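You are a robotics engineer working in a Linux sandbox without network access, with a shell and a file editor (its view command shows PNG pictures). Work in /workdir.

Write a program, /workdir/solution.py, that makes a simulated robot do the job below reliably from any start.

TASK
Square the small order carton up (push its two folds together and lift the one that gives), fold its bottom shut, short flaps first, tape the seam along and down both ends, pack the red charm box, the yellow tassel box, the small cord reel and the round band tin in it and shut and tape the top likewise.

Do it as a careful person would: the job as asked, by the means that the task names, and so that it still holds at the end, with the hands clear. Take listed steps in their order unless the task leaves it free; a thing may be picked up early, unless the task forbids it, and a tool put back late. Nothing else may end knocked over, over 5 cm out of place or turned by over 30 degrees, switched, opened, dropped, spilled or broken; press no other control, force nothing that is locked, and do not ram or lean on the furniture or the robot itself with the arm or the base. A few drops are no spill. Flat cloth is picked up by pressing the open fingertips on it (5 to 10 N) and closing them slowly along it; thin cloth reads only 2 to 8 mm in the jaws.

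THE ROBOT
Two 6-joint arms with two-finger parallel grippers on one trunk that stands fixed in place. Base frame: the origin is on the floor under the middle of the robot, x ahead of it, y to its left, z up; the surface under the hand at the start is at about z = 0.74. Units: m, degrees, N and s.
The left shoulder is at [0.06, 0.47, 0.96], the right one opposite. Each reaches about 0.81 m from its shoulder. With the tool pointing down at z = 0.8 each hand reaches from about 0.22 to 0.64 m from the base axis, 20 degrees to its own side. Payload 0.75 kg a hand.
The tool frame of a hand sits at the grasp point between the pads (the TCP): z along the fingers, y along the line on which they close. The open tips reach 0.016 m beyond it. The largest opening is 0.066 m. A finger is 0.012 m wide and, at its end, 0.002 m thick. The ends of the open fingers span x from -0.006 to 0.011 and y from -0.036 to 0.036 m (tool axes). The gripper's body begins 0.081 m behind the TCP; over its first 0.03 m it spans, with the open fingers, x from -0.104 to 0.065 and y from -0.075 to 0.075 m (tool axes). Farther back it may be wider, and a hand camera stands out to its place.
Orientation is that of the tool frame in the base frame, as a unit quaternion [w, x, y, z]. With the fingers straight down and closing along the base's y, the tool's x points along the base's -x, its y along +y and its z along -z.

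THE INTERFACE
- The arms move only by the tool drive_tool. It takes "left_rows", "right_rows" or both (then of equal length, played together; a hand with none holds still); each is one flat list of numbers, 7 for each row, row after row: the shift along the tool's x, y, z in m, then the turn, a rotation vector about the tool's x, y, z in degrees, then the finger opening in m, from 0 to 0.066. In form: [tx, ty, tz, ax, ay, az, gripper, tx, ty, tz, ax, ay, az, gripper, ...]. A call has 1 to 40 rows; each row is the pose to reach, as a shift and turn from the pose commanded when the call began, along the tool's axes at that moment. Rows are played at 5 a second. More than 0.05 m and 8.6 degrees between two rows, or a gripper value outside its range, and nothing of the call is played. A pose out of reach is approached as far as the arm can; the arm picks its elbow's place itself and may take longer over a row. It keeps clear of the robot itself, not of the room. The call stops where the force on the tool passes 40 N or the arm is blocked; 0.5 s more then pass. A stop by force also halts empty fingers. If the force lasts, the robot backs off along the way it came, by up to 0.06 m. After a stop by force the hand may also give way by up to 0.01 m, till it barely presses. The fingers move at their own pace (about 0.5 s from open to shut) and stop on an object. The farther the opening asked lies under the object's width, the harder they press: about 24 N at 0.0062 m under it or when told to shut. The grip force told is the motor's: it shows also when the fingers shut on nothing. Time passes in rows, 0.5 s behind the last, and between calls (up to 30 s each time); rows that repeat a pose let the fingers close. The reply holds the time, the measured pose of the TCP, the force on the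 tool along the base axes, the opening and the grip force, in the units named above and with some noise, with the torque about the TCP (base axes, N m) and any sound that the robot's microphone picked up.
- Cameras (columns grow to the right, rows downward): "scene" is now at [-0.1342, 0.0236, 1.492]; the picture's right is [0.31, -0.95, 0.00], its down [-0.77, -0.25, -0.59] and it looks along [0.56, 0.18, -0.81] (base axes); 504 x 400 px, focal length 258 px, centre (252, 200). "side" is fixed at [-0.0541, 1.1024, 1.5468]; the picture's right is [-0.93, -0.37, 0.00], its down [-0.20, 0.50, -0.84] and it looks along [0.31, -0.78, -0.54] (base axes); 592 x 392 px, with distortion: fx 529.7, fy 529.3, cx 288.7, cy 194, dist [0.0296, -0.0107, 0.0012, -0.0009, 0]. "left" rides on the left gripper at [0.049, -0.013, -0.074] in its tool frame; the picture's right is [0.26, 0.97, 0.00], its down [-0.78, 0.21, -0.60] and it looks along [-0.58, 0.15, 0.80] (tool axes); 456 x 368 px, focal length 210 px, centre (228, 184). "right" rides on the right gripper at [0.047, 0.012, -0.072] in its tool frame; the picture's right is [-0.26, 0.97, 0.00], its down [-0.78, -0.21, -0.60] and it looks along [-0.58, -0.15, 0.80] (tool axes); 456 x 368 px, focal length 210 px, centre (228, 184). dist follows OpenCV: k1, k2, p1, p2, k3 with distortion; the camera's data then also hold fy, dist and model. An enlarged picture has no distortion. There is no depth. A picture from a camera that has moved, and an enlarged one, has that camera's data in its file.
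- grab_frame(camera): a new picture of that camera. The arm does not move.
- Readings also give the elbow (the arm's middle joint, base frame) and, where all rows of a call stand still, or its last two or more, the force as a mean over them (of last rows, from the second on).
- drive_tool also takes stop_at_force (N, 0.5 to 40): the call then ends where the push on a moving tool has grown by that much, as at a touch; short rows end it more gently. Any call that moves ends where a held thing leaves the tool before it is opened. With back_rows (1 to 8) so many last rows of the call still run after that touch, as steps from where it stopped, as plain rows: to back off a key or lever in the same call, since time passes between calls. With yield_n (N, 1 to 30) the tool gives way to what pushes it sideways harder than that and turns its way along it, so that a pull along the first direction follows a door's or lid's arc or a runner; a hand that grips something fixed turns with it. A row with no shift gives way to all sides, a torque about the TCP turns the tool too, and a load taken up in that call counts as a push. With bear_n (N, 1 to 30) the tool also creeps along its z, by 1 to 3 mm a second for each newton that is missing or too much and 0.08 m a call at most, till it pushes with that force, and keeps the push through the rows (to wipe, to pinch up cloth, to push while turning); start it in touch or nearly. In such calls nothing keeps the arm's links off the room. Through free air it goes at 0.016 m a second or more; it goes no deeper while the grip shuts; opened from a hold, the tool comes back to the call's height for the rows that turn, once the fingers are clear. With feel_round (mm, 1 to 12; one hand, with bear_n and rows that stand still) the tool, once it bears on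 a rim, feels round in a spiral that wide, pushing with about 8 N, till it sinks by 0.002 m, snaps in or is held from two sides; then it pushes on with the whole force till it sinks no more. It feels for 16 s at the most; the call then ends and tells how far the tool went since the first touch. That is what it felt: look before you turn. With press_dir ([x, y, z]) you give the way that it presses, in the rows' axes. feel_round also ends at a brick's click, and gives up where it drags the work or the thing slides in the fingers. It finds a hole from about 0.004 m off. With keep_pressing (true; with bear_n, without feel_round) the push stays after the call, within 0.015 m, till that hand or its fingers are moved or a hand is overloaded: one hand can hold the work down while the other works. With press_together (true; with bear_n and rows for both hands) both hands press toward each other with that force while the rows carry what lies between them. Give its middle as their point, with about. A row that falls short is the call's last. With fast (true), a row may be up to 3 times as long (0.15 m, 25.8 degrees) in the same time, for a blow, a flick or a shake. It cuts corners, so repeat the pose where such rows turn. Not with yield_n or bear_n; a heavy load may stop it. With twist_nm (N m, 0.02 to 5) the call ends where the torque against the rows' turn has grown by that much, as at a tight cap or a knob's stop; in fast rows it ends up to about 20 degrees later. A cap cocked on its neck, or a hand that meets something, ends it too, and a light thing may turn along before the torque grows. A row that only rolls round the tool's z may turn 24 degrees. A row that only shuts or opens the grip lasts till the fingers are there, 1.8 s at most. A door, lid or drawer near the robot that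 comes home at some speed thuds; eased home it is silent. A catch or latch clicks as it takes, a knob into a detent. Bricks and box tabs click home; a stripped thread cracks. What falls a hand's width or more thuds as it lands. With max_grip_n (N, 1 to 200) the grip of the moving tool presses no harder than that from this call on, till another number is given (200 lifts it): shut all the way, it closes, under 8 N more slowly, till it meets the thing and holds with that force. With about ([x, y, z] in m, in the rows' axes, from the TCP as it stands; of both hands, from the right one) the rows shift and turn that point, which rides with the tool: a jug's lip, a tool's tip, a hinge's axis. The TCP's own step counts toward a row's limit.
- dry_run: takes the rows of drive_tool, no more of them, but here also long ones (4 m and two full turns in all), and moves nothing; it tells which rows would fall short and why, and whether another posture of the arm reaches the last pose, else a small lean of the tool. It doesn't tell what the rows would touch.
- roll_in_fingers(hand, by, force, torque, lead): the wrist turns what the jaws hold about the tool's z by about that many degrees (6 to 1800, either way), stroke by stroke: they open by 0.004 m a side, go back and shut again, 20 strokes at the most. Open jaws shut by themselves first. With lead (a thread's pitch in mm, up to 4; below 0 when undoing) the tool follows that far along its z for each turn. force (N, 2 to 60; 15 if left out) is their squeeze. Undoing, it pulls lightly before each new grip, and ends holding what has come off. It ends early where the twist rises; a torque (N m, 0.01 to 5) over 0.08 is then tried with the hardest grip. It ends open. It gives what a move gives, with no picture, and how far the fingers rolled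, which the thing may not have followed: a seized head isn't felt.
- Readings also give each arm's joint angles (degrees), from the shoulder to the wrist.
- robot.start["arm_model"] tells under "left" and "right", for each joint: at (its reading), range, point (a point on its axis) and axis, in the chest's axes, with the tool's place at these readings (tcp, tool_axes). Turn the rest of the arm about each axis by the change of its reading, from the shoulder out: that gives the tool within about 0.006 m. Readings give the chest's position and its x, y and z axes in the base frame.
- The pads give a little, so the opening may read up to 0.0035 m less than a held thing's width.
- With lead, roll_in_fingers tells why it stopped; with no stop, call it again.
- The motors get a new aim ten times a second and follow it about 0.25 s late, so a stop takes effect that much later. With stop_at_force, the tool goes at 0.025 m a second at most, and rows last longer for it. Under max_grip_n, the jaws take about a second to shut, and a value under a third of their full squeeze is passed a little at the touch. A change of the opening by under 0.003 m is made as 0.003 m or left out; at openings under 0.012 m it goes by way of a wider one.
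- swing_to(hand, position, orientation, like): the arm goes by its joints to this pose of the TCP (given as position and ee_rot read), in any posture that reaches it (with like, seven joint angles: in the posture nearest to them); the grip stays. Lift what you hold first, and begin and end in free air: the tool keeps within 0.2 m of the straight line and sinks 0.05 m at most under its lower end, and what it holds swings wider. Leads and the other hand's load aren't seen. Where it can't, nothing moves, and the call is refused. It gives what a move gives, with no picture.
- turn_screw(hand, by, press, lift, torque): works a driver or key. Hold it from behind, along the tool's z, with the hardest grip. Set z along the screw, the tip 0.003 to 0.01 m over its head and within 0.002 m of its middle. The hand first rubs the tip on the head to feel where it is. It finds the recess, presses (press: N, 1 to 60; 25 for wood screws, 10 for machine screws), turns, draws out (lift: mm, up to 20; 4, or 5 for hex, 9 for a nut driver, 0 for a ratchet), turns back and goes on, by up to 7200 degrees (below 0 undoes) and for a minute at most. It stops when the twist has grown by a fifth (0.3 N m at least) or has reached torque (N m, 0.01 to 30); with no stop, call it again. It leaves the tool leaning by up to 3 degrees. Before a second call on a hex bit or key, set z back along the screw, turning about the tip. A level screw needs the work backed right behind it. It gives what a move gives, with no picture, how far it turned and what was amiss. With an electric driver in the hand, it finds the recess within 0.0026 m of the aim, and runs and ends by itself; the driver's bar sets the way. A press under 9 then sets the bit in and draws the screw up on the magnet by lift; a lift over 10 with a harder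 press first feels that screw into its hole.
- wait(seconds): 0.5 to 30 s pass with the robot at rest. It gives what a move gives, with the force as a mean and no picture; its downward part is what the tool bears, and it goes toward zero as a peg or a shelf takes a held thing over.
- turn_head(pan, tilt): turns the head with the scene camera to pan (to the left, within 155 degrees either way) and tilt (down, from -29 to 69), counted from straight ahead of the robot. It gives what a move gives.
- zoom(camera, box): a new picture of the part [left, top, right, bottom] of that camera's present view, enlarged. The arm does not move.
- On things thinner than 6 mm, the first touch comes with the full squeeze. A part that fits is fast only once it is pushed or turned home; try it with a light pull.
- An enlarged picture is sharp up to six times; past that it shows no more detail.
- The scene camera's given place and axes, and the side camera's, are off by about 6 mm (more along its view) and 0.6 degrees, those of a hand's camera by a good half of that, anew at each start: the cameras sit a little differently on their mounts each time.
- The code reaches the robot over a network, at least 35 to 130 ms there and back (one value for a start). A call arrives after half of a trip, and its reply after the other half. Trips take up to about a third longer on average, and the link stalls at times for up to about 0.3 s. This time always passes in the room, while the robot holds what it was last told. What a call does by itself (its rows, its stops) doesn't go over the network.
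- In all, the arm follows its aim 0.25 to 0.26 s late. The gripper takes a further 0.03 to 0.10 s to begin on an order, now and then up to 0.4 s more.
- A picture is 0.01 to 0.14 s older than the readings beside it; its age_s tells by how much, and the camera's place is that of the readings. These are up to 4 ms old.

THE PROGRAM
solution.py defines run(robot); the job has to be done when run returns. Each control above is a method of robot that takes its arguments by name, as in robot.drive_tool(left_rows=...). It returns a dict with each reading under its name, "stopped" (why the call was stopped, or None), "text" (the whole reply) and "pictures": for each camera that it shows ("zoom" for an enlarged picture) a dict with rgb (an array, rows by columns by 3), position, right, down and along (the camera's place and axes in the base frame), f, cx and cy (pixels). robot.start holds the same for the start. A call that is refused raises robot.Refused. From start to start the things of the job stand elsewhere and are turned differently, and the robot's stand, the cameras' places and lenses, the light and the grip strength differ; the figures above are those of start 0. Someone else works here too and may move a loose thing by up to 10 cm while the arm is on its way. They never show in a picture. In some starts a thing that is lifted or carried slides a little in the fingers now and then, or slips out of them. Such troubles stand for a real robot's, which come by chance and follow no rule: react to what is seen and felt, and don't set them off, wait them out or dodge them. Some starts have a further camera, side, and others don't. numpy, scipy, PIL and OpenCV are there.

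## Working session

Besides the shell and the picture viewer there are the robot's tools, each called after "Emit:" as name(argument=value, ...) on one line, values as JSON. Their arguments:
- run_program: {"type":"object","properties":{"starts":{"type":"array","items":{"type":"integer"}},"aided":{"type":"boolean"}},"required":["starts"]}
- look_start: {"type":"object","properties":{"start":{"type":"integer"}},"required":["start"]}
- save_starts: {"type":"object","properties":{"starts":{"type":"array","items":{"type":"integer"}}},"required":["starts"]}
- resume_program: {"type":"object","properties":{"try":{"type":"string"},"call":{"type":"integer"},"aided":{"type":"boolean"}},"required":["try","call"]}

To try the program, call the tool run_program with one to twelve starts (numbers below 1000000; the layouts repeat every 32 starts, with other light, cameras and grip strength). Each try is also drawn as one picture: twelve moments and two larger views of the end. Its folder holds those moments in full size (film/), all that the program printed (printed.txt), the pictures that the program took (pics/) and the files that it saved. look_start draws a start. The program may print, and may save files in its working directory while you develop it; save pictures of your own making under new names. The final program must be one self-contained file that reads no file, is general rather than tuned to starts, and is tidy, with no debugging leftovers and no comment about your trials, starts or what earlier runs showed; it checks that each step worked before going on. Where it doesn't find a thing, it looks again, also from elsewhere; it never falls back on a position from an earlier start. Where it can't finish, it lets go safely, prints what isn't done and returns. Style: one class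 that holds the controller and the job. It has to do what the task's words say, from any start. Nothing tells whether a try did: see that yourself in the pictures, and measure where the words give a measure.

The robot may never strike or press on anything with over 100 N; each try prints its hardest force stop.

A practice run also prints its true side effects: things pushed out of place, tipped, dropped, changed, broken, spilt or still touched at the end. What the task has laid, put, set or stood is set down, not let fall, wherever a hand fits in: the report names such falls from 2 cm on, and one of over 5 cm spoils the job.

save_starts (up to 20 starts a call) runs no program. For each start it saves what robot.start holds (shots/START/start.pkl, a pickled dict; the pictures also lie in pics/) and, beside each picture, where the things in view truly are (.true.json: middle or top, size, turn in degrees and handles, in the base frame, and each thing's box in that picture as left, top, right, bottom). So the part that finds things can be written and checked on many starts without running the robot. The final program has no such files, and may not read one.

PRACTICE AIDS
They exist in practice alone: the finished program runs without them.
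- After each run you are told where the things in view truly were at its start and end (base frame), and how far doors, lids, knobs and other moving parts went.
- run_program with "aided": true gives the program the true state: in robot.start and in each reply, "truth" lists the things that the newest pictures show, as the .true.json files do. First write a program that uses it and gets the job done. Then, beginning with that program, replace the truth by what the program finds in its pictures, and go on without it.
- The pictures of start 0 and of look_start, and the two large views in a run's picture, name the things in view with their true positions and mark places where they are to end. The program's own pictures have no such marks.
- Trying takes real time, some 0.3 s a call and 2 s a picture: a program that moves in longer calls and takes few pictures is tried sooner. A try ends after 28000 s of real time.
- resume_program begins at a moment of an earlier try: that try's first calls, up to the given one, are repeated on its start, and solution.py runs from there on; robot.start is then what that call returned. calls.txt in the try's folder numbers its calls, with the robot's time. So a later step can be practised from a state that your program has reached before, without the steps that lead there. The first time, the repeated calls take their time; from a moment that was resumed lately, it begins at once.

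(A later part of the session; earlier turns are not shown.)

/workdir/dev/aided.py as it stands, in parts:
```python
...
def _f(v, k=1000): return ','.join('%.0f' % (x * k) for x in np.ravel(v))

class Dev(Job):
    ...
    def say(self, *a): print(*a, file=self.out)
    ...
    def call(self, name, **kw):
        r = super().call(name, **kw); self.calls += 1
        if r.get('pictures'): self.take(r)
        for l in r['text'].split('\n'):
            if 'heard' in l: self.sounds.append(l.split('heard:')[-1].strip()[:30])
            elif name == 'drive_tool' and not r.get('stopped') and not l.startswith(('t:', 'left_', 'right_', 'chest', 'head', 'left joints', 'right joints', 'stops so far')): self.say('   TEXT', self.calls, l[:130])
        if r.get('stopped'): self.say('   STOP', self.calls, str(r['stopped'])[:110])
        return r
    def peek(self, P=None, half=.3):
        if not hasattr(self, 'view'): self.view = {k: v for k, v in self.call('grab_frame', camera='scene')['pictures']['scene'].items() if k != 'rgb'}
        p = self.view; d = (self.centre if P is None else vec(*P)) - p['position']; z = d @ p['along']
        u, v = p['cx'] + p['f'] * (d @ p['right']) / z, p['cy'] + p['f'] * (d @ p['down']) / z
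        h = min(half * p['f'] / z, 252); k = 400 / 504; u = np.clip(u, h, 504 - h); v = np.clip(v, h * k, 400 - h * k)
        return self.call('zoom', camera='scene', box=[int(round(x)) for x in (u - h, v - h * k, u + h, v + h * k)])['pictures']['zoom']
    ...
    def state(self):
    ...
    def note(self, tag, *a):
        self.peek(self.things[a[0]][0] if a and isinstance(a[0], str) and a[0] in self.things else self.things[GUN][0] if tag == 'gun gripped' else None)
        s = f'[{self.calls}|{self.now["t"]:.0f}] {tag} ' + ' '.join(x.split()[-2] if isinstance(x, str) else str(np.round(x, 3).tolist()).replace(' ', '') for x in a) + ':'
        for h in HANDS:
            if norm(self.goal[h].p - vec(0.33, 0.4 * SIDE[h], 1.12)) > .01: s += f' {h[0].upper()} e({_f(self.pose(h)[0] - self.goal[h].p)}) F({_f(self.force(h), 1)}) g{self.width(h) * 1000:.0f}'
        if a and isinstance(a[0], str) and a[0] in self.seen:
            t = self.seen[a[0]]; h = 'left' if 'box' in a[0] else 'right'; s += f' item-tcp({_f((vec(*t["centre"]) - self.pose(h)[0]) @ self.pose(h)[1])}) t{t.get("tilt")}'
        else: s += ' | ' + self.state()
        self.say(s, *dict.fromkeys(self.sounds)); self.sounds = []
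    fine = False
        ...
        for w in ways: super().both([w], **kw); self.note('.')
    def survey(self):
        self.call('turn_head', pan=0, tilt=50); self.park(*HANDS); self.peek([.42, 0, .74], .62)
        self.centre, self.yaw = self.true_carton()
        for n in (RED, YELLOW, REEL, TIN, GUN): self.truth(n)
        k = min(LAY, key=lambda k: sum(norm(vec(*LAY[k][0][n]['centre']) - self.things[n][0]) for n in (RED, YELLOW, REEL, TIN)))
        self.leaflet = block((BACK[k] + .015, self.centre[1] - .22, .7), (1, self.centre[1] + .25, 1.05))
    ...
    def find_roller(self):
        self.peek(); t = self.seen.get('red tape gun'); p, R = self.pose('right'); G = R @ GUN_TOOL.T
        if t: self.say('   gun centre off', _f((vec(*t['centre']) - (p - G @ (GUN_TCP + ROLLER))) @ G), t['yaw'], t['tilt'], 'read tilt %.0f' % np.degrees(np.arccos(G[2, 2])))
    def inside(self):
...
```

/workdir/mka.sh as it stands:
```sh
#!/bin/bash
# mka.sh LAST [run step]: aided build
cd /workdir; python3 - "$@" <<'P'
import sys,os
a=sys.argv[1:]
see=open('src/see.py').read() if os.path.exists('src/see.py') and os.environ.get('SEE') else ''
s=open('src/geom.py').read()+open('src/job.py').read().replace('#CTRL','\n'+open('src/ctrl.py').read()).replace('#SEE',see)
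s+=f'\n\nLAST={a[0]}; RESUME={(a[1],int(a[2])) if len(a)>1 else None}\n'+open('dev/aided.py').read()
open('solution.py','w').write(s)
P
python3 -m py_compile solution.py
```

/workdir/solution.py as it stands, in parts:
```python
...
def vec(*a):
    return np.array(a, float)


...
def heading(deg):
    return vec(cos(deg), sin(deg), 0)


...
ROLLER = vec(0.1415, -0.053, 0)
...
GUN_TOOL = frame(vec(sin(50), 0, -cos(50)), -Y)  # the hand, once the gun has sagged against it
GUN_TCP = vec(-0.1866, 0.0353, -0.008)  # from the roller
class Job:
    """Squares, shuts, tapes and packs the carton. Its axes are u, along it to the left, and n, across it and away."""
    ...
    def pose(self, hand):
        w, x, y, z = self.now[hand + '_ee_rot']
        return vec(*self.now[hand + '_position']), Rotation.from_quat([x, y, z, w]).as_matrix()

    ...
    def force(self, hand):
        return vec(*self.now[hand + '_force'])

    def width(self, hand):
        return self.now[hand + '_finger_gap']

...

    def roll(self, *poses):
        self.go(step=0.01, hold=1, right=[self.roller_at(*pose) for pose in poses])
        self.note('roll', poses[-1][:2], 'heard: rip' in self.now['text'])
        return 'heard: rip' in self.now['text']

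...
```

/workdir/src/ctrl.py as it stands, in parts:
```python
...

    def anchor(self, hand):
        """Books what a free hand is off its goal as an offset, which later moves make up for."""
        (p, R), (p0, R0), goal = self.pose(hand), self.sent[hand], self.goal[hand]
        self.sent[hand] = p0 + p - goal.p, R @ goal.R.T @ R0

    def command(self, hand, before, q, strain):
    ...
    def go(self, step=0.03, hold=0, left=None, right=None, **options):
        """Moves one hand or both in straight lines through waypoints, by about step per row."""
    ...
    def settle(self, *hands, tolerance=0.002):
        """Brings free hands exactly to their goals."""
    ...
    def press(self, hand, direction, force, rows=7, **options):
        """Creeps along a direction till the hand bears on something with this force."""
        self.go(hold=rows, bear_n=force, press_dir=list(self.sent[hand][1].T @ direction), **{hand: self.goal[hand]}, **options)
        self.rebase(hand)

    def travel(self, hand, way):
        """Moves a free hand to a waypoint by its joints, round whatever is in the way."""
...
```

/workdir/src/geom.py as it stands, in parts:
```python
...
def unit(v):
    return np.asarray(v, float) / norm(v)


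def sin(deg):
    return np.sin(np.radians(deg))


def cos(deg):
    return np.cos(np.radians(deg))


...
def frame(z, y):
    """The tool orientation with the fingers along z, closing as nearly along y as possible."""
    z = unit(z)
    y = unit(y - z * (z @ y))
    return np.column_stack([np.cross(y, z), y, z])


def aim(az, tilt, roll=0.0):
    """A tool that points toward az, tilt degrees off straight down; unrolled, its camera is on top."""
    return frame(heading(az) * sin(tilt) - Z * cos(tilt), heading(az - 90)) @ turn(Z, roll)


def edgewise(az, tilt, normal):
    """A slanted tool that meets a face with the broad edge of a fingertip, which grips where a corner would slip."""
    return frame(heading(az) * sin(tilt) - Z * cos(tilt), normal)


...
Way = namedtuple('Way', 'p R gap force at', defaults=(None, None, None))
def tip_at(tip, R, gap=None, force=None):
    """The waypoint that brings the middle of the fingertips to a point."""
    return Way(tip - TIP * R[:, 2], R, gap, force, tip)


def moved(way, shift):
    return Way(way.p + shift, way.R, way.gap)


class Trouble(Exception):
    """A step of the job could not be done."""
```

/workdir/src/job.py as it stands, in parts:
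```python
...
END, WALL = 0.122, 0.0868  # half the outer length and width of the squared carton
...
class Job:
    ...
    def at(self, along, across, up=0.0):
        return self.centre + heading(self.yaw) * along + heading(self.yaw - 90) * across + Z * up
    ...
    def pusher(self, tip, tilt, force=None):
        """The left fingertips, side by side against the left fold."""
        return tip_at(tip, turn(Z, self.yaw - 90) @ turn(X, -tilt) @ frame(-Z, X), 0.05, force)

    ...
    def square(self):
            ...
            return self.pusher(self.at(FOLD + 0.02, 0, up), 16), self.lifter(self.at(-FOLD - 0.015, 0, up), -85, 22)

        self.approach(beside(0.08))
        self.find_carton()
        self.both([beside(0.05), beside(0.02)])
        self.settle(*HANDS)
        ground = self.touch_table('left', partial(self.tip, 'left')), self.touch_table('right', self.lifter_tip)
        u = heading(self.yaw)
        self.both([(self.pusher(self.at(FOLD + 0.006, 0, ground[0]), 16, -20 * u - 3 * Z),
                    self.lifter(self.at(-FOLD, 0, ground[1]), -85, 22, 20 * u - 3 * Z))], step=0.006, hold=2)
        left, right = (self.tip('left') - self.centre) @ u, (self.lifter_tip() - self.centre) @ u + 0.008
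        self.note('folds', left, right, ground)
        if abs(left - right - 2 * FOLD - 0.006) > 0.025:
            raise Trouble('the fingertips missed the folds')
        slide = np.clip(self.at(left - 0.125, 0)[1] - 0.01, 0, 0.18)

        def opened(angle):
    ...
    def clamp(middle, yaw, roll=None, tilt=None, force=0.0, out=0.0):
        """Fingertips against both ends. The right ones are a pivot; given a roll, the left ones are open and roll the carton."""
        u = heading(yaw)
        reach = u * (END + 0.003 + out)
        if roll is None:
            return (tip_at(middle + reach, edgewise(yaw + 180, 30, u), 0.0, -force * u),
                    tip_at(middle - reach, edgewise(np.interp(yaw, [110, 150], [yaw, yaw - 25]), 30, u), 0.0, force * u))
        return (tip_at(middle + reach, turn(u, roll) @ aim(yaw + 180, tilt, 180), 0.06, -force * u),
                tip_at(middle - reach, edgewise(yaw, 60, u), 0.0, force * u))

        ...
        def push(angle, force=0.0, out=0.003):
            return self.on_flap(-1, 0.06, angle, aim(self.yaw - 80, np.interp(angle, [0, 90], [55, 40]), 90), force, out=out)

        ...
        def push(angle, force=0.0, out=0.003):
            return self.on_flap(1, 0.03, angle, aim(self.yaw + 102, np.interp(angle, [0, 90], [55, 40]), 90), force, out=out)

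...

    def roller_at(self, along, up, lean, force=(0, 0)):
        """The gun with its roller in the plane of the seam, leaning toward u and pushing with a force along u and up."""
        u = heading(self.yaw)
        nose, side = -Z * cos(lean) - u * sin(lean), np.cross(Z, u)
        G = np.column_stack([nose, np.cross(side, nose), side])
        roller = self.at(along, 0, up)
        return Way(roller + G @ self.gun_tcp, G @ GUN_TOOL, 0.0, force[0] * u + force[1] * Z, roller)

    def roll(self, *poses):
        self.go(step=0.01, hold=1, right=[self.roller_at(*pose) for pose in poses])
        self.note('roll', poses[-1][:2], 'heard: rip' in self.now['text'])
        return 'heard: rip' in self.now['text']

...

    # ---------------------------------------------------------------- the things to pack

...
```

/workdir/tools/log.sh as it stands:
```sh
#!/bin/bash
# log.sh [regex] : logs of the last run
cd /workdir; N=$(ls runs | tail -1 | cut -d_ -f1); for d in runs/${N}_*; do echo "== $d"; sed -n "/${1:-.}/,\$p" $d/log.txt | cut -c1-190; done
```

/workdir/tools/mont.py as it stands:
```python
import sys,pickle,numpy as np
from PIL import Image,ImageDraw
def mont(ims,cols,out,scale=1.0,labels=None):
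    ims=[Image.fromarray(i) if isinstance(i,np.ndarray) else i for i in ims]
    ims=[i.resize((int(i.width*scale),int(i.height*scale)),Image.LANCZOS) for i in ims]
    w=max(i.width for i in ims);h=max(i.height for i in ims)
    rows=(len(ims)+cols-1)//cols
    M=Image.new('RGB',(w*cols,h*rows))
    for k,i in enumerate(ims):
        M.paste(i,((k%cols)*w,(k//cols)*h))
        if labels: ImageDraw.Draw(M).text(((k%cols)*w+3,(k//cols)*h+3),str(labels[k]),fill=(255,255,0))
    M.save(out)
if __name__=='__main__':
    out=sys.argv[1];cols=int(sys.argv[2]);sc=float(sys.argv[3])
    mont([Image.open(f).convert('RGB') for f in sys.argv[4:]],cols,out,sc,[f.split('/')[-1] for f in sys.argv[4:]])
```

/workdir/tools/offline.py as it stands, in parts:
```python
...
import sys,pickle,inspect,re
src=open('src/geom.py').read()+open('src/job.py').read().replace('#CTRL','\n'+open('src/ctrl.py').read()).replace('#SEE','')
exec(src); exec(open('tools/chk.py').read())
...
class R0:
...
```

```bash
cd /workdir && tools/log.sh
```

```text
== runs/054_start0
100 33 90 the right hand cannot reach its place
100 37 90 Ft -4.1 Fz 5.9 moved 15
100 41 90 Ft -3.5 Fz 6.2 moved 14
100 45 90 Ft -2.2 Fz 8.3 moved 26
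100 55 90 Ft -3.5 Fz 6.3 moved 19
100 65 90 Ft -0.9 Fz 4.5 moved 33
100 35 180 Ft -4.2 Fz 6.5 moved 13
100 40 180 Ft -5.1 Fz 6.2 moved 13
100 45 180 Ft -0.1 Fz 9.5 moved 34
100 55 180 Ft -1.4 Fz 9.2 moved 34
0 36 0 Ft -4.3 Fz 9.0 moved 15
0 40 0 Ft -4.7 Fz 7.5 moved 16
0 44 0 Ft -0.9 Fz 8.8 moved 36
```

```bash
cd /workdir
python3 - <<'P'
s=open('src/job.py').read()
s=s.replace("edgewise(yaw, 60, u), 0.0, force * u))","edgewise(yaw, np.interp(middle[2], [0.82, 0.87], [63, 80]), u), 0.0, force * u))")
s=s.replace("@ frame(-Z, X), 0.05, force)","@ frame(-Z, X), 0.04, force)").replace("16, -20 * u - 3 * Z)","16, -20 * u - 5 * Z)")
open('src/job.py','w').write(s)
P
./mka.sh 99 050_start0 3
```

```text
(no output)
```

Emit:
resume_program(try="050_start0", call=62, aided=true)

```text
start 0: the program ran to its end; ended at 283 s after 82 calls; force stops 0; side effects: order carton back bottom is still touched; order carton front bottom is still touched; order gun is still touched; picture: runs/055_start0/film.png
truly, at the start (base frame, m): small order carton middle [0.432, 0.135, 0.742], turned -90.0 degrees; red charm box middle [0.384, 0.394, 0.758], turned -149.0 degrees; small order carton inside top [0.387, 0.135, 0.828], turned -90.0 degrees; yellow tassel box middle [0.562, 0.394, 0.756], turned 148.0 degrees; small cord reel middle [0.285, -0.196, 0.759], turned 19.0 degrees; round band tin middle [0.524, -0.213, 0.755], turned 101.0 degrees; small order carton left bottom flap middle [0.342, 0.17, 0.749], turned to 0.0 degrees (shut 90.0, open 0.0); small order carton left wall middle [0.432, 0.17, 0.749], turned to 2.0 degrees (shut 90.0, open 0.0); small order carton front bottom flap middle [0.338, 0.135, 0.742], turned to 0.0 degrees (shut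 90.0, open 0.0); small order carton back bottom flap middle [0.338, -0.035, 0.752], turned to 0.0 degrees (shut 90.0, open 0.0); small order carton left top flap middle [0.522, 0.17, 0.749], turned to 0.0 degrees (shut 90.0, open 0.0); small order carton back wall middle [0.432, -0.035, 0.752], turned to 178.0 degrees (shut 90.0, open 0.0); small order carton front top flap middle [0.526, 0.135, 0.742], turned to 0.0 degrees (shut 90.0, open 0.0); small order carton back top flap middle [0.526, -0.035, 0.752], turned to 0.0 degrees (shut 90.0, open 0.0)
truly, at the end (base frame, m): small order carton middle [0.351, -0.145, 0.876], turned -30.0 degrees; red charm box middle [0.384, 0.394, 0.758], turned -149.0 degrees; small order carton inside top [0.395, -0.07, 0.921], turned -30.0 degrees; yellow tassel box middle [0.562, 0.394, 0.756], turned 148.0 degrees; small cord reel middle [0.284, -0.469, 0.759], turned -3.0 degrees; small order carton left bottom flap middle [0.327, -0.031, 0.919], turned to 96.2 degrees (shut 90.0, open 0.0); small order carton front bottom flap middle [0.373, -0.107, 0.927], turned to 90.1 degrees (shut 90.0, open 0.0); red tape gun middle [0.549, -0.159, 1.112], turned -34.0 degrees; small order carton back bottom flap middle [0.418, -0.033, 0.927], turned to 90.6 degrees (shut 90.0, open 0.0); small order carton left wall middle [0.29, -0.009, 0.876], turned to 89.1 degrees (shut 90.0, open 0.0); small order carton back wall middle [0.44, 0.005, 0.876], turned to 90.9 degrees (shut 90.0, open 0.0); small order carton right bottom flap middle [0.464, -0.109, 0.918], turned to 96.4 degrees (shut 90.0, open 0.0); small order carton left top flap middle [0.29, -0.009, 0.787], turned to -0.0 degrees (shut 90.0, open 0.0); small order carton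 front top flap middle [0.352, -0.144, 0.783], turned to 1.5 degrees (shut 90.0, open 0.0); small order carton right wall middle [0.501, -0.131, 0.876], turned to 89.1 degrees (shut 90.0, open 0.0); small order carton back top flap middle [0.439, 0.004, 0.783], turned to 1.4 degrees (shut 90.0, open 0.0)
truly, parts that move: small order carton left bottom flap turns from 90 (shut) to 0 (open) degrees: 0 at the start, 0 to 157.7 on the way, 96.2 at the end; small order carton left wall turns from 90 (shut) to 0 (open) degrees: 2 at the start, 2 to 92.1 on the way, 89.1 at the end; small order carton front bottom flap turns from 90 (shut) to 0 (open) degrees: 0 at the start, -0.6 to 90.8 on the way, 90.1 at the end; small order carton back bottom flap turns from 90 (shut) to 0 (open) degrees: 0 at the start, -0.1 to 90.6 on the way, 90.6 at the end; small order carton left top flap turns from 90 (shut) to 0 (open) degrees: 0 at the start, 0 to 0 on the way, -0 at the end; small order carton back wall turns from 90 (shut) to 0 (open) degrees: 178 at the start, 87.9 to 178 on the way, 90.9 at the end; small order carton front top flap turns from 90 (shut) to 0 (open) degrees: 0 at the start, -0.4 to 2.8 on the way, 1.5 at the end; small order carton back top flap turns from 90 (shut) to 0 (open) degrees: 0 at the start, -0.5 to 1.4 on the way, 1.4 at the end
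```

```bash
cd /workdir && tools/log.sh
```

```text
== runs/055_start0
## 3 stand the carton up @62
[69|116] clamped : L e(-4,2,-0) F(-2,12,2) g60 R e(-1,-3,1) F(-2,-13,2) g0 | wall88 d(1,4) yaw89 z742 t0
[71|120] carried : L e(-5,1,-3) F(0,8,-2) g60 R e(-2,-4,-3) F(1,-9,-2) g0 | wall87 d(2,4) yaw88 z868 t0
[73|124] carried : L e(-1,5,0) F(1,10,-2) g60 R e(-6,0,-1) F(-1,-11,0) g0 | wall90 d(-22,-146) yaw99 z948 t89
[75|126] carried : L e(1,0,10) F(-4,12,8) g60 R e(-2,-3,2) F(-0,-14,3) g0 | wall88 d(-24,-144) yaw100 z876 t90
[78]   carton wall88 R-0 L0 F0 N1 d(3,-6) yaw101 z876 t90
## 4 fold the short bottom flaps @78
[82|138] shorts in : L e(3,-1,6) F(-0,3,8) g66 R e(7,-2,11) F(-1,-4,9) g66 | wall88 R78 L84 F-0 N-1 d(-1,2) yaw101 z876 t90
   STOP 83 stopped in row 5 (left hand): the held thing left the tool; the commanded pose is now the measured one
[86|144] shorts bent : L e(-2,-2,2) F(2,-4,1) g21 R e(0,1,2) F(2,2,-1) g22 | wall91 R158 L158 N-1 F-0 d(-4,-2) yaw101 z877 t90
[89]   carton wall92 L96 R97 N-1 F-0 d(-3,-3) yaw100 z876 t90
## 5 fold the near bottom flap @89
[93|174] held : L e(5,2,0) F(5,-1,0) g50 R e(-0,1,-2) F(-0,-2,0) g0 | wall92 L111 N-1 F-0 R96 d(2,-2) yaw101 z876 t90
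[95|178] near down : L e(-1,-1,-1) F(2,-1,0) g50 R e(-7,4,-2) F(-2,-1,7) g0 | wall88 L112 N91 F-0 R96 d(7,-5) yaw104 z876 t90
[99]   carton wall88 N54 L96 F-0 R96 d(8,-4) yaw104 z876 t90
## 6 turn the carton for taping the bottom @99
[105|210] clamped : L e(2,2,1) F(-5,13,2) g0 R e(4,1,2) F(1,-14,2) g0 | wall89 R96 L96 N54 F-0 d(0,6) yaw104 z876 t90
[107|212] carried : L e(5,5,-0) F(-6,16,2) g0 R e(2,2,1) F(6,-10,-1) g0 | wall92 R96 L96 N54 F-0 d(-105,6) yaw103 z876 t90
[109|215] carried : L e(3,0,0) F(-10,8,0) g0 R e(2,-1,2) F(4,-7,-0) g0 | wall90 R96 L96 N54 F-0 d(-105,2) yaw149 z878 t89
[112]   carton wall90 R96 L96 N54 F-0 d(0,-1) yaw150 z876 t90
## 7 fold the far bottom flap @112
[116|234] far down : L e(12,9,1) F(-3,8,11) g0 R e(1,1,1) F(-2,-3,2) g0 | wall88 F90 N54 L96 R96 d(0,0) yaw150 z876 t90
[119]   carton wall89 F53 N54 L96 R96 d(-0,-2) yaw150 z876 t90
## 8 hold the bottom shut @119
[125|258] tent : L e(0,3,-1) F(2,-2,8) g45 R e(-2,2,2) F(1,1,-0) g0 | wall89 L96 N89 F90 R96 d(1,1) yaw150 z876 t90
[126]   carton wall89 L96 N89 F90 R96 d(1,1) yaw150 z876 t90
## 9 take the tape gun @126
[137|269] gun gripped : L e(0,4,-1) F(2,-2,9) g45 R e(1,1,0) F(1,-1,5) g22 | wall89 L96 N90 F91 R96 d(0,0) yaw150 z876 t90
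## 10 tape the bottom @138
   gun centre off -1,1,-1 -42.0 88 read tilt 89
FAILED UFuncTypeError(<ufunc 'multiply'>, 'same_kind', dtype('float64'), dtype('bool'), 2) ['tape:700', 'roll:691', 'note:880', '<genexpr>:880', 'round:3710', '_wrapfunc:54', '_wrapit:46']
[144|283] end : L e(0,4,-1) F(2,-1,10) g45 R e(2,0,-4) F(1,0,-6) g22 | wall89 L96 N90 F91 R96 d(0,0) yaw150 z876 t90 rip
```

```bash
cd /workdir && sed -i "s/self.note('roll', poses\[-1\]\[:2\], 'heard: rip' in self.now\['text'\])/self.note('roll', poses[-1][:2])/" src/job.py && ./mka.sh 99 055_start0 10; sed -n '137,140p' runs/055_start0/calls.txt | cut -c1-100
```

```text
137 269.4 s zoom
138 272.4 s drive_tool
139 277.5 s drive_tool
140 277.6 s zoom
```

Emit:
resume_program(try="055_start0", call=138, aided=true)

```text
start 0: the program ran to its end; ended at 597 s after 166 calls; force stops 9, the hardest at 61 N; side effects: order tassels was dropped, not set down; yellow tassel box was let fall 8 cm into its place; picture: runs/056_start0/film.png
truly, at the start (base frame, m): small order carton middle [0.432, 0.135, 0.742], turned -90.0 degrees; red charm box middle [0.384, 0.394, 0.758], turned -149.0 degrees; small order carton inside top [0.387, 0.135, 0.828], turned -90.0 degrees; yellow tassel box middle [0.562, 0.394, 0.756], turned 148.0 degrees; small cord reel middle [0.285, -0.196, 0.759], turned 19.0 degrees; round band tin middle [0.524, -0.213, 0.755], turned 101.0 degrees; small order carton left bottom flap middle [0.342, 0.17, 0.749], turned to 0.0 degrees (shut 90.0, open 0.0); small order carton left wall middle [0.432, 0.17, 0.749], turned to 2.0 degrees (shut 90.0, open 0.0); small order carton front bottom flap middle [0.338, 0.135, 0.742], turned to 0.0 degrees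 (shut 90.0, open 0.0); small order carton back bottom flap middle [0.338, -0.035, 0.752], turned to 0.0 degrees (shut 90.0, open 0.0); small order carton left top flap middle [0.522, 0.17, 0.749], turned to 0.0 degrees (shut 90.0, open 0.0); small order carton back wall middle [0.432, -0.035, 0.752], turned to 178.0 degrees (shut 90.0, open 0.0); small order carton front top flap middle [0.526, 0.135, 0.742], turned to 0.0 degrees (shut 90.0, open 0.0); small order carton back top flap middle [0.526, -0.035, 0.752], turned to 0.0 degrees (shut 90.0, open 0.0)
truly, at the end (base frame, m): small order carton middle [0.374, 0.013, 0.789], turned -87.0 degrees; red charm box middle [0.293, 0.025, 0.785], turned -90.0 degrees; small order carton inside top [0.278, 0.008, 0.778], turned -87.0 degrees; yellow tassel box middle [0.339, 0.041, 0.769], turned -87.0 degrees; small cord reel middle [0.348, 0.023, 0.805], turned 47.0 degrees; round band tin middle [0.344, 0.099, 0.8], turned 157.0 degrees; small order carton left top flap middle [0.318, 0.13, 0.904], turned to 1.5 degrees (shut 90.0, open 0.0); small order carton left wall middle [0.287, 0.13, 0.82], turned to 89.5 degrees (shut 90.0, open 0.0); small order carton left bottom flap middle [0.272, 0.086, 0.775], turned to 88.7 degrees (shut 90.0, open 0.0); small order carton front top flap middle [0.421, 0.015, 0.869], turned to -21.4 degrees (shut 90.0, open 0.0); small order carton back top flap middle [0.272, 0.006, 0.89], turned to 80.3 degrees (shut 90.0, open 0.0); small order carton back wall middle [0.212, 0.003, 0.851], turned to 90.5 degrees (shut 90.0, open 0.0); small order carton front bottom flap middle [0.313, 0.01, 0.742], turned to 69.3 degrees (shut 90.0, open 0.0); small order carton back bottom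 flap middle [0.224, 0.004, 0.772], turned to 64.5 degrees (shut 90.0, open 0.0); small order carton right bottom flap middle [0.28, -0.072, 0.775], turned to 88.5 degrees (shut 90.0, open 0.0); small order carton right top flap middle [0.332, -0.114, 0.904], turned to -2.1 degrees (shut 90.0, open 0.0)
truly, parts that move: small order carton left bottom flap turns from 90 (shut) to 0 (open) degrees: 0 at the start, 0 to 157.7 on the way, 88.7 at the end; small order carton left wall turns from 90 (shut) to 0 (open) degrees: 2 at the start, 2 to 92.2 on the way, 89.5 at the end; small order carton front bottom flap turns from 90 (shut) to 0 (open) degrees: 0 at the start, -0.6 to 90.8 on the way, 69.3 at the end; small order carton back bottom flap turns from 90 (shut) to 0 (open) degrees: 0 at the start, -0.1 to 90.6 on the way, 64.5 at the end; small order carton left top flap turns from 90 (shut) to 0 (open) degrees: 0 at the start, -1.3 to 10.5 on the way, 1.5 at the end; small order carton back wall turns from 90 (shut) to 0 (open) degrees: 178 at the start, 87.8 to 178 on the way, 90.5 at the end; small order carton front top flap turns from 90 (shut) to 0 (open) degrees: 0 at the start, -39.8 to 3.9 on the way, -21.4 at the end; small order carton back top flap turns from 90 (shut) to 0 (open) degrees: 0 at the start, -2.5 to 136 on the way, 80.3 at the end
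```

```bash
cd /workdir && tools/log.sh
```

```text
== runs/056_start0
## 10 tape the bottom @138
   gun centre off -2,1,-1 -40.0 88 read tilt 89
[143|283] roll [-0.13,0.045]: L e(0,4,-1) F(2,-2,10) g45 R e(2,-0,-5) F(0,0,-5) g22 | wall89 L96 N90 F91 R96 d(0,0) yaw150 z876 t90 rip
[145|287] roll [-0.025,0.015]: L e(-2,3,-1) F(-1,1,10) g46 R e(-10,7,-6) F(2,1,-0) g22 | wall89 L96 N90 F91 R97 d(2,-2) yaw150 z876 t90 snap
[150|299] roll [0.112,0.015]: L e(-0,1,9) F(-3,2,18) g0 R e(-15,3,-16) F(-0,-4,-4) g22 | wall89 F79 L96 R96 N54 d(2,-2) yaw150 z876 t90
[152|305] roll [0.134,-0.055]: L e(-3,-3,9) F(1,-4,16) g0 R e(18,-1,9) F(-3,8,5) g22 | wall92 F79 L96 R96 N52 d(-7,-6) yaw150 z876 t90
[154|310] roll [0.135,0.09]: L e(-2,-2,9) F(-3,3,17) g0 R e(-9,3,-14) F(1,1,-6) g22 | wall92 F79 L96 R96 N52 d(-7,-5) yaw150 z876 t90
## 11 put the tape gun back @155
## 12 turn the carton over @160
[167|345] clamped : L e(1,0,1) F(-10,8,2) g0 R e(-0,1,4) F(15,-3,0) g0 | wall90 R96 L96 F54 N52 d(1,-7) yaw151 z876 t90
[169|347] carried : L e(-1,-3,0) F(-8,2,2) g0 R e(-0,1,11) F(7,-7,1) g0 | wall90 R96 L96 N52 F54 d(-1,-7) yaw152 z880 t90
[171|350] carried : L e(-8,-5,2) F(-6,13,4) g0 R e(6,-4,7) F(6,-11,-1) g0 | wall92 L96 R96 F54 N52 d(-1,-8) yaw103 z879 t90
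[174]   carton wall91 L96 R96 F53 N52 d(37,10) yaw107 z888 t90
[180|365] clamped : L e(-7,-3,-2) F(-7,15,7) g60 R e(5,-3,-1) F(7,-10,-2) g0 | wall92 L96 R96 F53 d(-6,-30) yaw100 z876 t90
[182|367] carried : L e(-12,-5,-9) F(-3,6,-3) g60 R e(1,-3,-2) F(6,-7,-2) g0 | wall92 L96 R96 F53 d(-3,-33) yaw101 z941 t89
[184|369] carried : L e(-10,-6,-4) F(-2,7,-3) g60 R e(7,-7,-3) F(6,-8,-2) g0 | wall92 L96 R96 F53 d(53,-25) yaw94 z979 t90
[186|373] carried : L e(-7,-2,-5) F(-2,9,-4) g60 R e(5,-5,-1) F(5,-9,0) g0 | wall92 R96 L96 N53 N52 d(65,52) yaw107 z854 t8
[188|378] carried : L e(4,3,-4) F(-1,12,-0) g60 R e(4,-7,-4) F(2,-12,-3) g0 | wall92 R96 L96 N52 d(43,178) yaw106 z925 t88
[190|381] carried : L e(9,1,4) F(-2,10,6) g60 R e(3,-2,1) F(-0,-10,1) g0 | wall88 L93 R94 F70 N65 d(23,137) yaw92 z789 t70
[193]   carton wall88 R0 L-1 F0 d(2,-27) yaw92 z786 t62
## 13 open the top wide @193
[198|401] flared : L e(14,12,-2) F(-1,2,0) g66 R e(-2,-3,-5) F(1,0,1) g0 | wall88 F-2 L-1 N3 R0 d(-0,14) yaw92 z781 t52
[202]   carton wall88 N2 F-2 L-1 R0 d(1,6) yaw93 z785 t59
## 14 pack the yellow tassel box @202
[210|434] at tassel: L e(-0,-0,-0) F(-0,1,1) g66 item-tcp(-3,1,10) t0
[213|438] gripped tassel: L e(-0,0,-1) F(-1,0,4) g46 item-tcp(-2,3,9) t0
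[215]   carton wall88 L-1 F-2 R0 d(0,0) yaw93 z785 t59
   STOP 218 stopped in row 8 (left hand): the force on the tool passed its limit at 41 N (the readings are from after the 
   STOP 219 stopped in row 7 (left hand): the force on the tool passed its limit at 40 N (the readings are from after the 
[220|453] placed tassel: L e(0,0,0) F(-1,-1,8) g45 item-tcp(-8,-2,-2) t33
   inside  tassel(25,18,-70) y-13 t24 wall89 N30 L-1 F-22 R0 d(-2,-23) yaw91 z789 t68
## 15 pack the red charm box @223
[230|466] at charm: L e(1,1,2) F(-0,1,1) g66 item-tcp(-2,0,11) t0
[233|470] gripped charm: L e(1,2,1) F(-0,0,4) g51 item-tcp(-2,2,10) t0
[235]   carton wall89 L-1 R0 F-22 N31 d(-2,-20) yaw91 z787 t64
[241|482] placed charm: L e(3,-5,21) F(-8,13,27) g53 item-tcp(-3,-2,4) t4
   inside  tassel(34,8,-73) y0 t24 charm(17,-36,-43) y-10 t30 wall88 N68 L1 R0 F-22 d(4,-42) yaw92 z788 t66
## 16 pack the round band tin @244
[251|497] at band: R e(1,2,2) F(-2,-2,2) g66 item-tcp(8,-2,11) t0
[254|501] gripped band: R e(3,2,2) F(-2,-1,4) g53 item-tcp(9,-1,11) t0
[256]   carton  R0 F-22 L1 d(4,-42) yaw92 z788 t66
[261|513] placed band: R e(4,7,13) F(0,1,10) g53 item-tcp(4,1,-3) t10
   inside  tassel(30,47,-73) y-1 t23 charm(13,0,-45) y-7 t16 band(92,62,-28) y67 t58 wall88 N79 L1 R0 F-21 d(0,-4) yaw92 z788 t67
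## 17 pack the small cord reel @264
[272|529] at cord: R e(2,-2,1) F(-2,0,1) g66 item-tcp(5,3,8) t0
[275|532] gripped cord: R e(3,-3,0) F(-4,1,5) g53 item-tcp(4,-2,7) t0
[277]   carton wall88 L1 R0 N79 d(0,-4) yaw92 z788 t67
[283|546] placed cord: R e(6,1,3) F(1,0,5) g53 item-tcp(6,-0,7) t0
   inside  tassel(28,47,-74) y-2 t22 charm(16,1,-57) y-6 t26 band(85,56,-42) y64 t22 cord(11,55,-37) y-50 t25 wall89 N81 L1 R0 F-21 d(-0,-5) yaw91 z789 t68
## 18 fold the short top flaps @286
   STOP 288 stopped in row 15 (right hand): the force on the tool passed its limit at 42 N (the readings are from after th
   STOP 291 stopped in row 6 (right hand): the force on the tool passed its limit at 61 N (the readings are from after the
[292|563] shorts in : L e(0,0,0) F(1,3,-1) g65 R e(0,0,0) F(-3,-4,6) g66 | wall90 R-6 L10 N80 F-21 d(-18,-19) yaw94 z792 t80
   STOP 293 stopped in row 4 (right hand): the force on the tool passed its limit at 54 N (the readings are from after the
   STOP 294 stopped in row 6 (right hand): the force on the tool passed its limit at 47 N (the readings are from after the
   STOP 295 stopped in row 5 (right hand): the force on the tool passed its limit at 53 N (the readings are from after the
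   STOP 296 stopped in row 5 (right hand): the force on the tool passed its limit at 49 N (the readings are from after the
[297|570] shorts bent : L e(7,8,-1) F(-0,1,1) g66 R e(0,0,0) F(-1,-4,6) g30 | wall91 R-15 L4 N80 F-21 d(-18,-17) yaw94 z791 t78
   STOP 299 stopped in row 5 (left hand): the force on the tool passed its limit at 48 N (the readings are from after the 
[300]   carton wall89 R4 L2 N80 F-21 d(-18,-22) yaw93 z792 t83
## 19 fold the near top flap @300
   TEXT 302 right hand out of reach, approached as far as the arm can: row 32 (row 32: the arm would meet the robot's body; short by 0.032 m a
FAILED Refused('row 1 steps farther than a row can; nothing moved') ['fold_near_flap:586', 'approach:409', 'travel:338', 'play:272', 'call:843', 'call:215', 'call:67', '_answer:53']
[303|597] end : L e(-1,-2,-2) F(-2,0,1) g51 R e(0,0,0) F(1,-4,0) g0 | wall90 L2 F-21 N80 R-2 d(-1,12) yaw93 z789 t69
```

```bash
cd /workdir && cat dev/e25.py | head -60; cd runs/056_start0; F=($(ls pics/*zoom.png)); python3 ../../tools/mont.py ../../view/a.png 3 0.9 ${F[1]} ${F[2]} ${F[5]}
```

```text
def gunR(t, lean):
    u=-(Z*cos(lean)+t*sin(lean)); w=np.cross(Z,t); return np.column_stack([u,np.cross(w,u),w])
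def run(robot):
    j = Dev(robot); j.load('tape')
    cc,u,n,yaw=j.where
    def look():
        j.peek('scene',[.36,-.07,.92],.22); j.angles()
    def gun(r,a,F=np.zeros(3)): G=gunR(u,a); return loaded('right',r+G@j.GRIP,G@j.RG,F,r)
    def rep(tag):
        p,R=j.pose('right'); G=R@j.RG.T; r=p-G@j.GRIP-cc; F=j.force('right'); M=vec(*j.now['right_moment'])
        print(j.calls,tag,'roller u%.3f n%.3f z%.3f lean %.1f  Fu%.1f Fn%.1f Fz%.1f Mn%.2f Mu%.2f gap%.1f'%(r@u,r@n,r[2],np.degrees(np.arcsin(-G[:,0]@u)),F@u,F@n,F[2],M@n,M@u,j.now['right_finger_gap']*1000),j.now['stopped'] or '')
    c=cc+n*.003
    j.go(right=gun(c-u*.145-Z*.075,-5)); rep('pre')
    j.go(step=.01,hold=1,right=[gun(c-u*.134-Z*.06,-5,u*8),gun(c-u*.134-Z*.0,-3,u*8),gun(c-u*.134+Z*.02,0,u*4),gun(c-u*.13+Z*.045,3)]); rep('air')
    c=cc+n*.008
    j.go(step=.01,hold=1,right=[gun(c-u*.11+Z*.04,3),gun(c-u*.105+Z*.015,0,-Z*10)]); rep('down')
    for k,F in enumerate((10,5)):
        j.go(step=.01,hold=1,right=[gun(c+u*(-.105+.04*(k+1))+Z*.015,0,-Z*F+u*2)]); rep(F)
    j.peek('side',cc-u*.08,.12); j.angles()
    p=j.cmd['left'][0]; R=aim(-88,45,180); t=cc+n*.075+Z*.003
    j.go(left=[(p+Z*.05+u*.02,None,0.0),(p+Z*.06+n*.1+u*.02,None)]); look()
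    j.glide(left=[ik('left',t-.016*R[:,2]+Z*.03,R,vec(-55,15,90,-30,50,50))])
    j.go(step=.01,hold=1,left=loaded('left',t-.016*R[:,2],R,-Z*12,t)); j.st('hold',['left'])
    j.go(step=.012,hold=1,right=[gun(c+u*x+Z*.015,a,-Z*8+u*2) for x,a in ((0,5),(.05,12),(.11,20))]); rep('top'); look()
    j.save('end')
    j.go(step=.01,hold=1,right=[gun(c+u*.135+Z*.02,30),gun(c+u*.145+Z*.01,58),gun(c+u*.14-Z*.008,60)]); rep('round'); look()
    j.go(step=.01,hold=1,right=[gun(c+u*.134-Z*.012,60,-u*8)]); rep('press')
    j.go(step=.01,hold=1,right=[gun(c+u*.134-Z*.055,60,-u*8)]); rep('down'); look()
    for a in (50,40,30,20):
        j.go(step=.01,hold=1,right=[gun(c+u*(.134+max(0,.0284*sin(69-a)-.012))-Z*.055,a,-u*8)]); rep('cut%d'%a)
        if 'heard: snap' in j.now['text']: break
    look()
    j.go(step=.01,hold=1,right=[gun(c+u*.18-Z*.055,a),gun(c+u*.18+Z*.05,a)]); rep('away'); look()
    j.save('cut')
```

View /workdir/view/a.png

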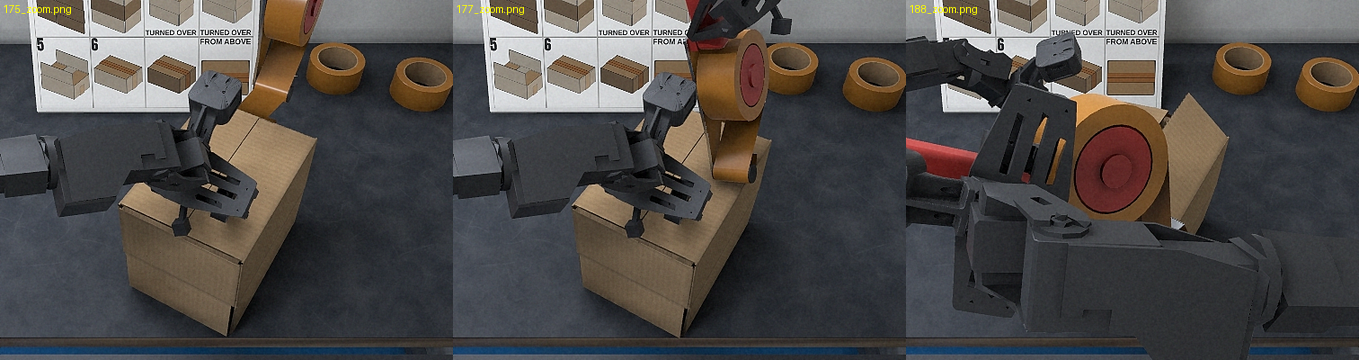

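```bash
cd /workdir && python3 - <<'P'
s=open('dev/aided.py').read()
s=s.replace("        else: s += ' | ' + self.state()\n","""        elif tag == 'roll':
            t = self.seen.get('red tape gun'); p, R = self.pose('right'); G = R @ GUN_TOOL.T; r = p - G @ GUN_TCP - self.centre; A = np.array([heading(self.yaw), heading(self.yaw - 90), Z])
            s = f'[{self.calls}] roll {a[0]} read({_f(A @ r)}) F({_f(A @ self.force("right"), 1)}) g{self.width("right") * 1000:.1f}' + (f' gun({_f((vec(*t["centre"]) - (p - G @ (GUN_TCP + ROLLER))) @ G)}) t{t["tilt"]}/{np.degrees(np.arccos(G[2, 2])):.0f}' if t else '') + ' | ' + self.state()
        else: s += ' | ' + self.state()
""")
s=s.replace("    def survey(self):","""    def roll(self, *poses):
        if not self.fine: return super().roll(*poses)
        return any([Job.roll(self, p) for p in poses])
    def survey(self):""")
open('dev/aided.py','w').write(s)
P
./mka.sh 11 055_start0 10; echo "Dev.fine=True" >> solution.py
```

```text
(no output)
```

Emit:
resume_program(try="055_start0", call=138, aided=true)

```text
start 0: the program ran to its end; ended at 324 s after 43 calls; force stops 0; side effects: order gun is still touched; picture: runs/057_start0/film.png
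truly, at the start (base frame, m): small order carton middle [0.432, 0.135, 0.742], turned -90.0 degrees; red charm box middle [0.384, 0.394, 0.758], turned -149.0 degrees; small order carton inside top [0.387, 0.135, 0.828], turned -90.0 degrees; yellow tassel box middle [0.562, 0.394, 0.756], turned 148.0 degrees; small cord reel middle [0.285, -0.196, 0.759], turned 19.0 degrees; round band tin middle [0.524, -0.213, 0.755], turned 101.0 degrees; small order carton left bottom flap middle [0.342, 0.17, 0.749], turned to 0.0 degrees (shut 90.0, open 0.0); small order carton left wall middle [0.432, 0.17, 0.749], turned to 2.0 degrees (shut 90.0, open 0.0); small order carton front bottom flap middle [0.338, 0.135, 0.742], turned to 0.0 degrees (shut 90.0, open 0.0); small order carton back bottom flap middle [0.338, -0.035, 0.752], turned to 0.0 degrees (shut 90.0, open 0.0); small order carton left top flap middle [0.522, 0.17, 0.749], turned to 0.0 degrees (shut 90.0, open 0.0); small order carton back wall middle [0.432, -0.035, 0.752], turned to 178.0 degrees (shut 90.0, open 0.0); small order carton front top flap middle [0.526, 0.135, 0.742], turned to 0.0 degrees (shut 90.0, open 0.0); small order carton back top flap middle [0.526, -0.035, 0.752], turned to 0.0 degrees (shut 90.0, open 0.0)
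truly, at the end (base frame, m): small order carton middle [0.349, -0.146, 0.876], turned -30.0 degrees; red charm box middle [0.384, 0.394, 0.758], turned -149.0 degrees; small order carton inside top [0.392, -0.071, 0.921], turned -30.0 degrees; yellow tassel box middle [0.562, 0.394, 0.756], turned 148.0 degrees; small order carton back bottom flap middle [0.417, -0.034, 0.927], turned to 90.5 degrees (shut 90.0, open 0.0); red tape gun middle [0.213, 0.019, 1.141], turned -47.0 degrees; small order carton back wall middle [0.438, 0.003, 0.876], turned to 90.9 degrees (shut 90.0, open 0.0); small order carton left bottom flap middle [0.325, -0.032, 0.919], turned to 96.1 degrees (shut 90.0, open 0.0); small order carton right bottom flap middle [0.462, -0.11, 0.918], turned to 96.5 degrees (shut 90.0, open 0.0); small order carton front bottom flap middle [0.37, -0.108, 0.927], turned to 90.5 degrees (shut 90.0, open 0.0); small order carton left wall middle [0.288, -0.01, 0.876], turned to 89.1 degrees (shut 90.0, open 0.0); small order carton right wall middle [0.499, -0.132, 0.876], turned to 89.1 degrees (shut 90.0, open 0.0); small order carton back top flap middle [0.438, 0.003, 0.783], turned to 0.5 degrees (shut 90.0, open 0.0); small order carton left top flap middle [0.288, -0.01, 0.787], turned to -0.0 degrees (shut 90.0, open 0.0); small order carton front top flap middle [0.349, -0.144, 0.783], turned to 1.6 degrees (shut 90.0, open 0.0); carton leaflet middle [0.816, 0.05, 0.873], turned -90.0 degrees
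truly, parts that move: small order carton left bottom flap turns from 90 (shut) to 0 (open) degrees: 0 at the start, 0 to 96.2 on the way, 96.1 at the end; small order carton left wall turns from 90 (shut) to 0 (open) degrees: 2 at the start, 2 to 89.1 on the way, 89.1 at the end; small order carton front bottom flap turns from 90 (shut) to 0 (open) degrees: 0 at the start, 0 to 90.5 on the way, 90.5 at the end; small order carton back bottom flap turns from 90 (shut) to 0 (open) degrees: 0 at the start, 0 to 90.6 on the way, 90.5 at the end; small order carton left top flap turns from 90 (shut) to 0 (open) degrees: 0 at the start, 0 to 0 on the way, -0 at the end; small order carton back wall turns from 90 (shut) to 0 (open) degrees: 178 at the start, 90.9 to 178 on the way, 90.9 at the end; small order carton front top flap turns from 90 (shut) to 0 (open) degrees: 0 at the start, 0 to 5.4 on the way, 1.6 at the end; small order carton back top flap turns from 90 (shut) to 0 (open) degrees: 0 at the start, -2.9 to 1.5 on the way, 0.5 at the end
```

```bash
cd /workdir && tools/log.sh | head -14
```

```text
== runs/057_start0
## 10 tape the bottom @138
   gun centre off -2,1,-0 -39.0 89 read tilt 89
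[143] roll (-0.134, -0.06) read(-112,7,-62) F(-6,3,-4) g22.8 gun(-3,4,-1) t90/90 | wall89 L96 N90 F91 R96 d(0,0) yaw150 z876 t90
[145] roll (-0.134, 0) read(-110,9,-1) F(-4,-3,-6) g23.2 gun(-2,5,-1) t91/91 | wall89 L96 N90 F91 R96 d(0,0) yaw150 z877 t90 rip
[147] roll (-0.134, 0.02) read(-103,9,20) F(-1,3,-4) g21.8 gun(1,2,-0) t90/90 | wall89 L96 N90 F91 R96 d(0,0) yaw150 z876 t90 rip
[149] roll (-0.13, 0.045) read(-131,-0,40) F(-0,1,-5) g21.8 gun(0,2,-0) t89/89 | wall89 L96 N90 F91 R96 d(0,0) yaw150 z876 t90
[151] roll (-0.115, 0.04) read(-116,-0,33) F(-3,5,-1) g21.8 gun(0,1,-1) t89/89 | wall89 L96 N90 F91 R96 d(0,0) yaw150 z876 t90
[153] roll (-0.11, 0.015) read(-126,-12,-0) F(-4,4,-2) g21.8 gun(0,2,-1) t88/88 | wall89 L96 N90 F91 R96 d(0,0) yaw150 z876 t90
[155] roll (-0.025, 0.015) read(-14,-1,11) F(-0,2,-1) g22.0 gun(1,1,16) t71/89 | wall89 L96 N90 F91 d(2,-2) yaw150 z876 t90 snap
[160] roll (0, 0.015) read(11,-2,10) F(-1,3,2) g21.8 gun(-1,1,17) t70/89 | wall89 F90 L96 N90 d(2,-7) yaw150 z876 t90
[162] roll (0.05, 0.015) read(64,-4,7) F(-1,4,1) g21.8 gun(-1,2,17) t69/89 | wall89 F90 L96 N90 d(2,-7) yaw150 z876 t90
[164] roll (0.112, 0.015) read(130,-4,5) F(-1,-2,0) g21.8 gun(-1,2,17) t69/89 | wall89 F90 L96 N90 d(2,-7) yaw150 z876 t90
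[166] roll (0.135, 0.02) read(137,1,15) F(-2,-3,-6) g21.8 gun(-2,2,17) t73/91 | wall89 F90 L96 R96 N90 d(2,-7) yaw150 z876 t90
```

```bash
cd /workdir && python3 - <<'P'
s=open('src/job.py').read()
a=s.index("    def roller_at"); b=s.index("    # ---------------------------------------------------------------- the things to pack")
s=s[:a]+'''    def roller_at(self, along, up, lean):
        """The gun with its roller in the plane of the seam, leaning toward u."""
        u = heading(self.yaw)
        nose, side = -Z * cos(lean) - u * sin(lean), np.cross(Z, u)
        G = np.column_stack([nose, np.cross(side, nose), side])
        return Way(self.at(along, 0, up) + G @ self.gun_tcp, G @ GUN_TOOL, 0.0)

    def roll(self, push, step, *poses, hold=1):
        """Rolls through poses while bearing on the carton along push (along u, up); returns whether tape came off the roll."""
        u, n = heading(self.yaw), heading(self.yaw - 90)
        self.anchor('right', [n] if push[0] else [n, u])
        self.go(step=step, hold=hold, right=[self.roller_at(*pose) for pose in poses],
                bear_n=5, press_dir=list(self.sent['right'][1].T @ unit(push[0] * u + push[1] * Z)))
        self.note('roll', poses[-1][:2])
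        return 'heard: rip' in self.now['text']

    def tape(self):
        """Lays the tape up the far end, along the seam and down the near end, then draws the gun away to part it."""
        def corner(side, lean, angles):
            return [(side * (END + 0.012 * cos(a)), 0.002 + 0.012 * sin(a), lean) for a in angles]

        self.travel('right', self.roller_at(-0.15, 0.04, 5))
        self.find_roller()
        self.go(right=[self.roller_at(-0.155, 0.01, 0), self.roller_at(-0.152, -0.06, -5)])
        self.settle('right')
        self.roll((1, 0), 0.006, (-0.134, -0.06, -5), hold=8)
        self.roll((1, 0), 0.006, (-0.134, -0.015, -5))
        self.roll((1, -1), 0.003, *corner(-1, -3, (0, 45, 90)), (-0.112, 0.014, -2))
        self.roll((0, -1), 0.008, (-0.08, 0.014, 0))
        self.roll((0, -1), 0.008, (-0.025, 0.014, 0))
        edge = tip_at(self.at(0, 0.075, 0.003), aim(-88, 38, 180), 0.0, -12 * Z)
        self.go(left=moved(self.goal['left'], 0.05 * Z + 0.02 * heading(self.yaw)))
        self.travel('left', moved(edge, 0.035 * Z))
        self.go(step=0.01, hold=1, left=edge)
        self.roll((0, -1), 0.008, (0, 0.014, 5), (0.05, 0.014, 12))
        self.roll((0, -1), 0.005, *[(along, 0.014, np.interp(along, [0.05, 0.11], [12, 50])) for along in (0.065, 0.08, 0.095, 0.11)])
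        self.roll((-1, -1), 0.003, *corner(1, 56, (90, 45, 0)), (0.134, -0.015, 56))
        self.roll((-1, 0), 0.006, (0.134, -0.06, 56))
        self.go(step=0.015, right=[self.roller_at(*pose) for pose in ((0.175, -0.04, 54), (0.175, 0.03, 50), (0.135, 0.1, 45))])
        self.anchor('right')
        self.note('roll', (0, 0))
        self.go(left=moved(edge, 0.06 * Z))

'''+s[b:]
open('src/job.py','w').write(s)
s=open('src/ctrl.py').read()
s=s.replace('''    def anchor(self, hand):
        """Books what a free hand is off its goal as an offset, which later moves make up for."""
        (p, R), (p0, R0), goal = self.pose(hand), self.sent[hand], self.goal[hand]
        self.sent[hand] = p0 + p - goal.p, R @ goal.R.T @ R0
''','''    def anchor(self, hand, axes=None):
        """Books what a hand is off its goal, in all or only along some axes, as an offset that later moves make up for."""
        (p, R), (p0, R0), goal = self.pose(hand), self.sent[hand], self.goal[hand]
        if axes:
            self.sent[hand] = p0 + sum(axis * (axis @ (p - goal.p)) for axis in axes), R0
        else:
            self.sent[hand] = p0 + p - goal.p, R @ goal.R.T @ R0
''')
open('src/ctrl.py','w').write(s)
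s=open('dev/aided.py').read()
a=s.index("    def roll(self, *poses)"); b=s.index("    def survey(self):")
s=s[:a]+s[b:]
s=s.replace("        self.peek(); t = self.seen.get('red tape gun'); p, R = self.pose('right'); G = R @ GUN_TOOL.T\n","        self.gun_tcp = GUN_TCP - .008 * Y; self.peek(); t = self.seen.get('red tape gun'); p, R = self.pose('right'); G = R @ GUN_TOOL.T\n")
s=s.replace("r = p - G @ GUN_TCP - self.centre;","r = p - G @ self.gun_tcp - self.centre;")
s=s.replace("        if r.get('stopped'): self.say('   STOP', self.calls, str(r['stopped'])[:110])\n","""        if r.get('stopped'):
            self.say('   STOP', self.calls, str(r['stopped'])[:100])
            if 'limit' in str(r['stopped']):
                self.hard = getattr(self, 'hard', 0) + 1
                if self.hard > 1: self.hard = -99; raise Trouble('dev: force stops')
""")
open('dev/aided.py','w').write(s)
P
python3 tools/offline.py 0 7 | grep -i tape; ./mka.sh 99 055_start0 10
```

```text
(no output)
```

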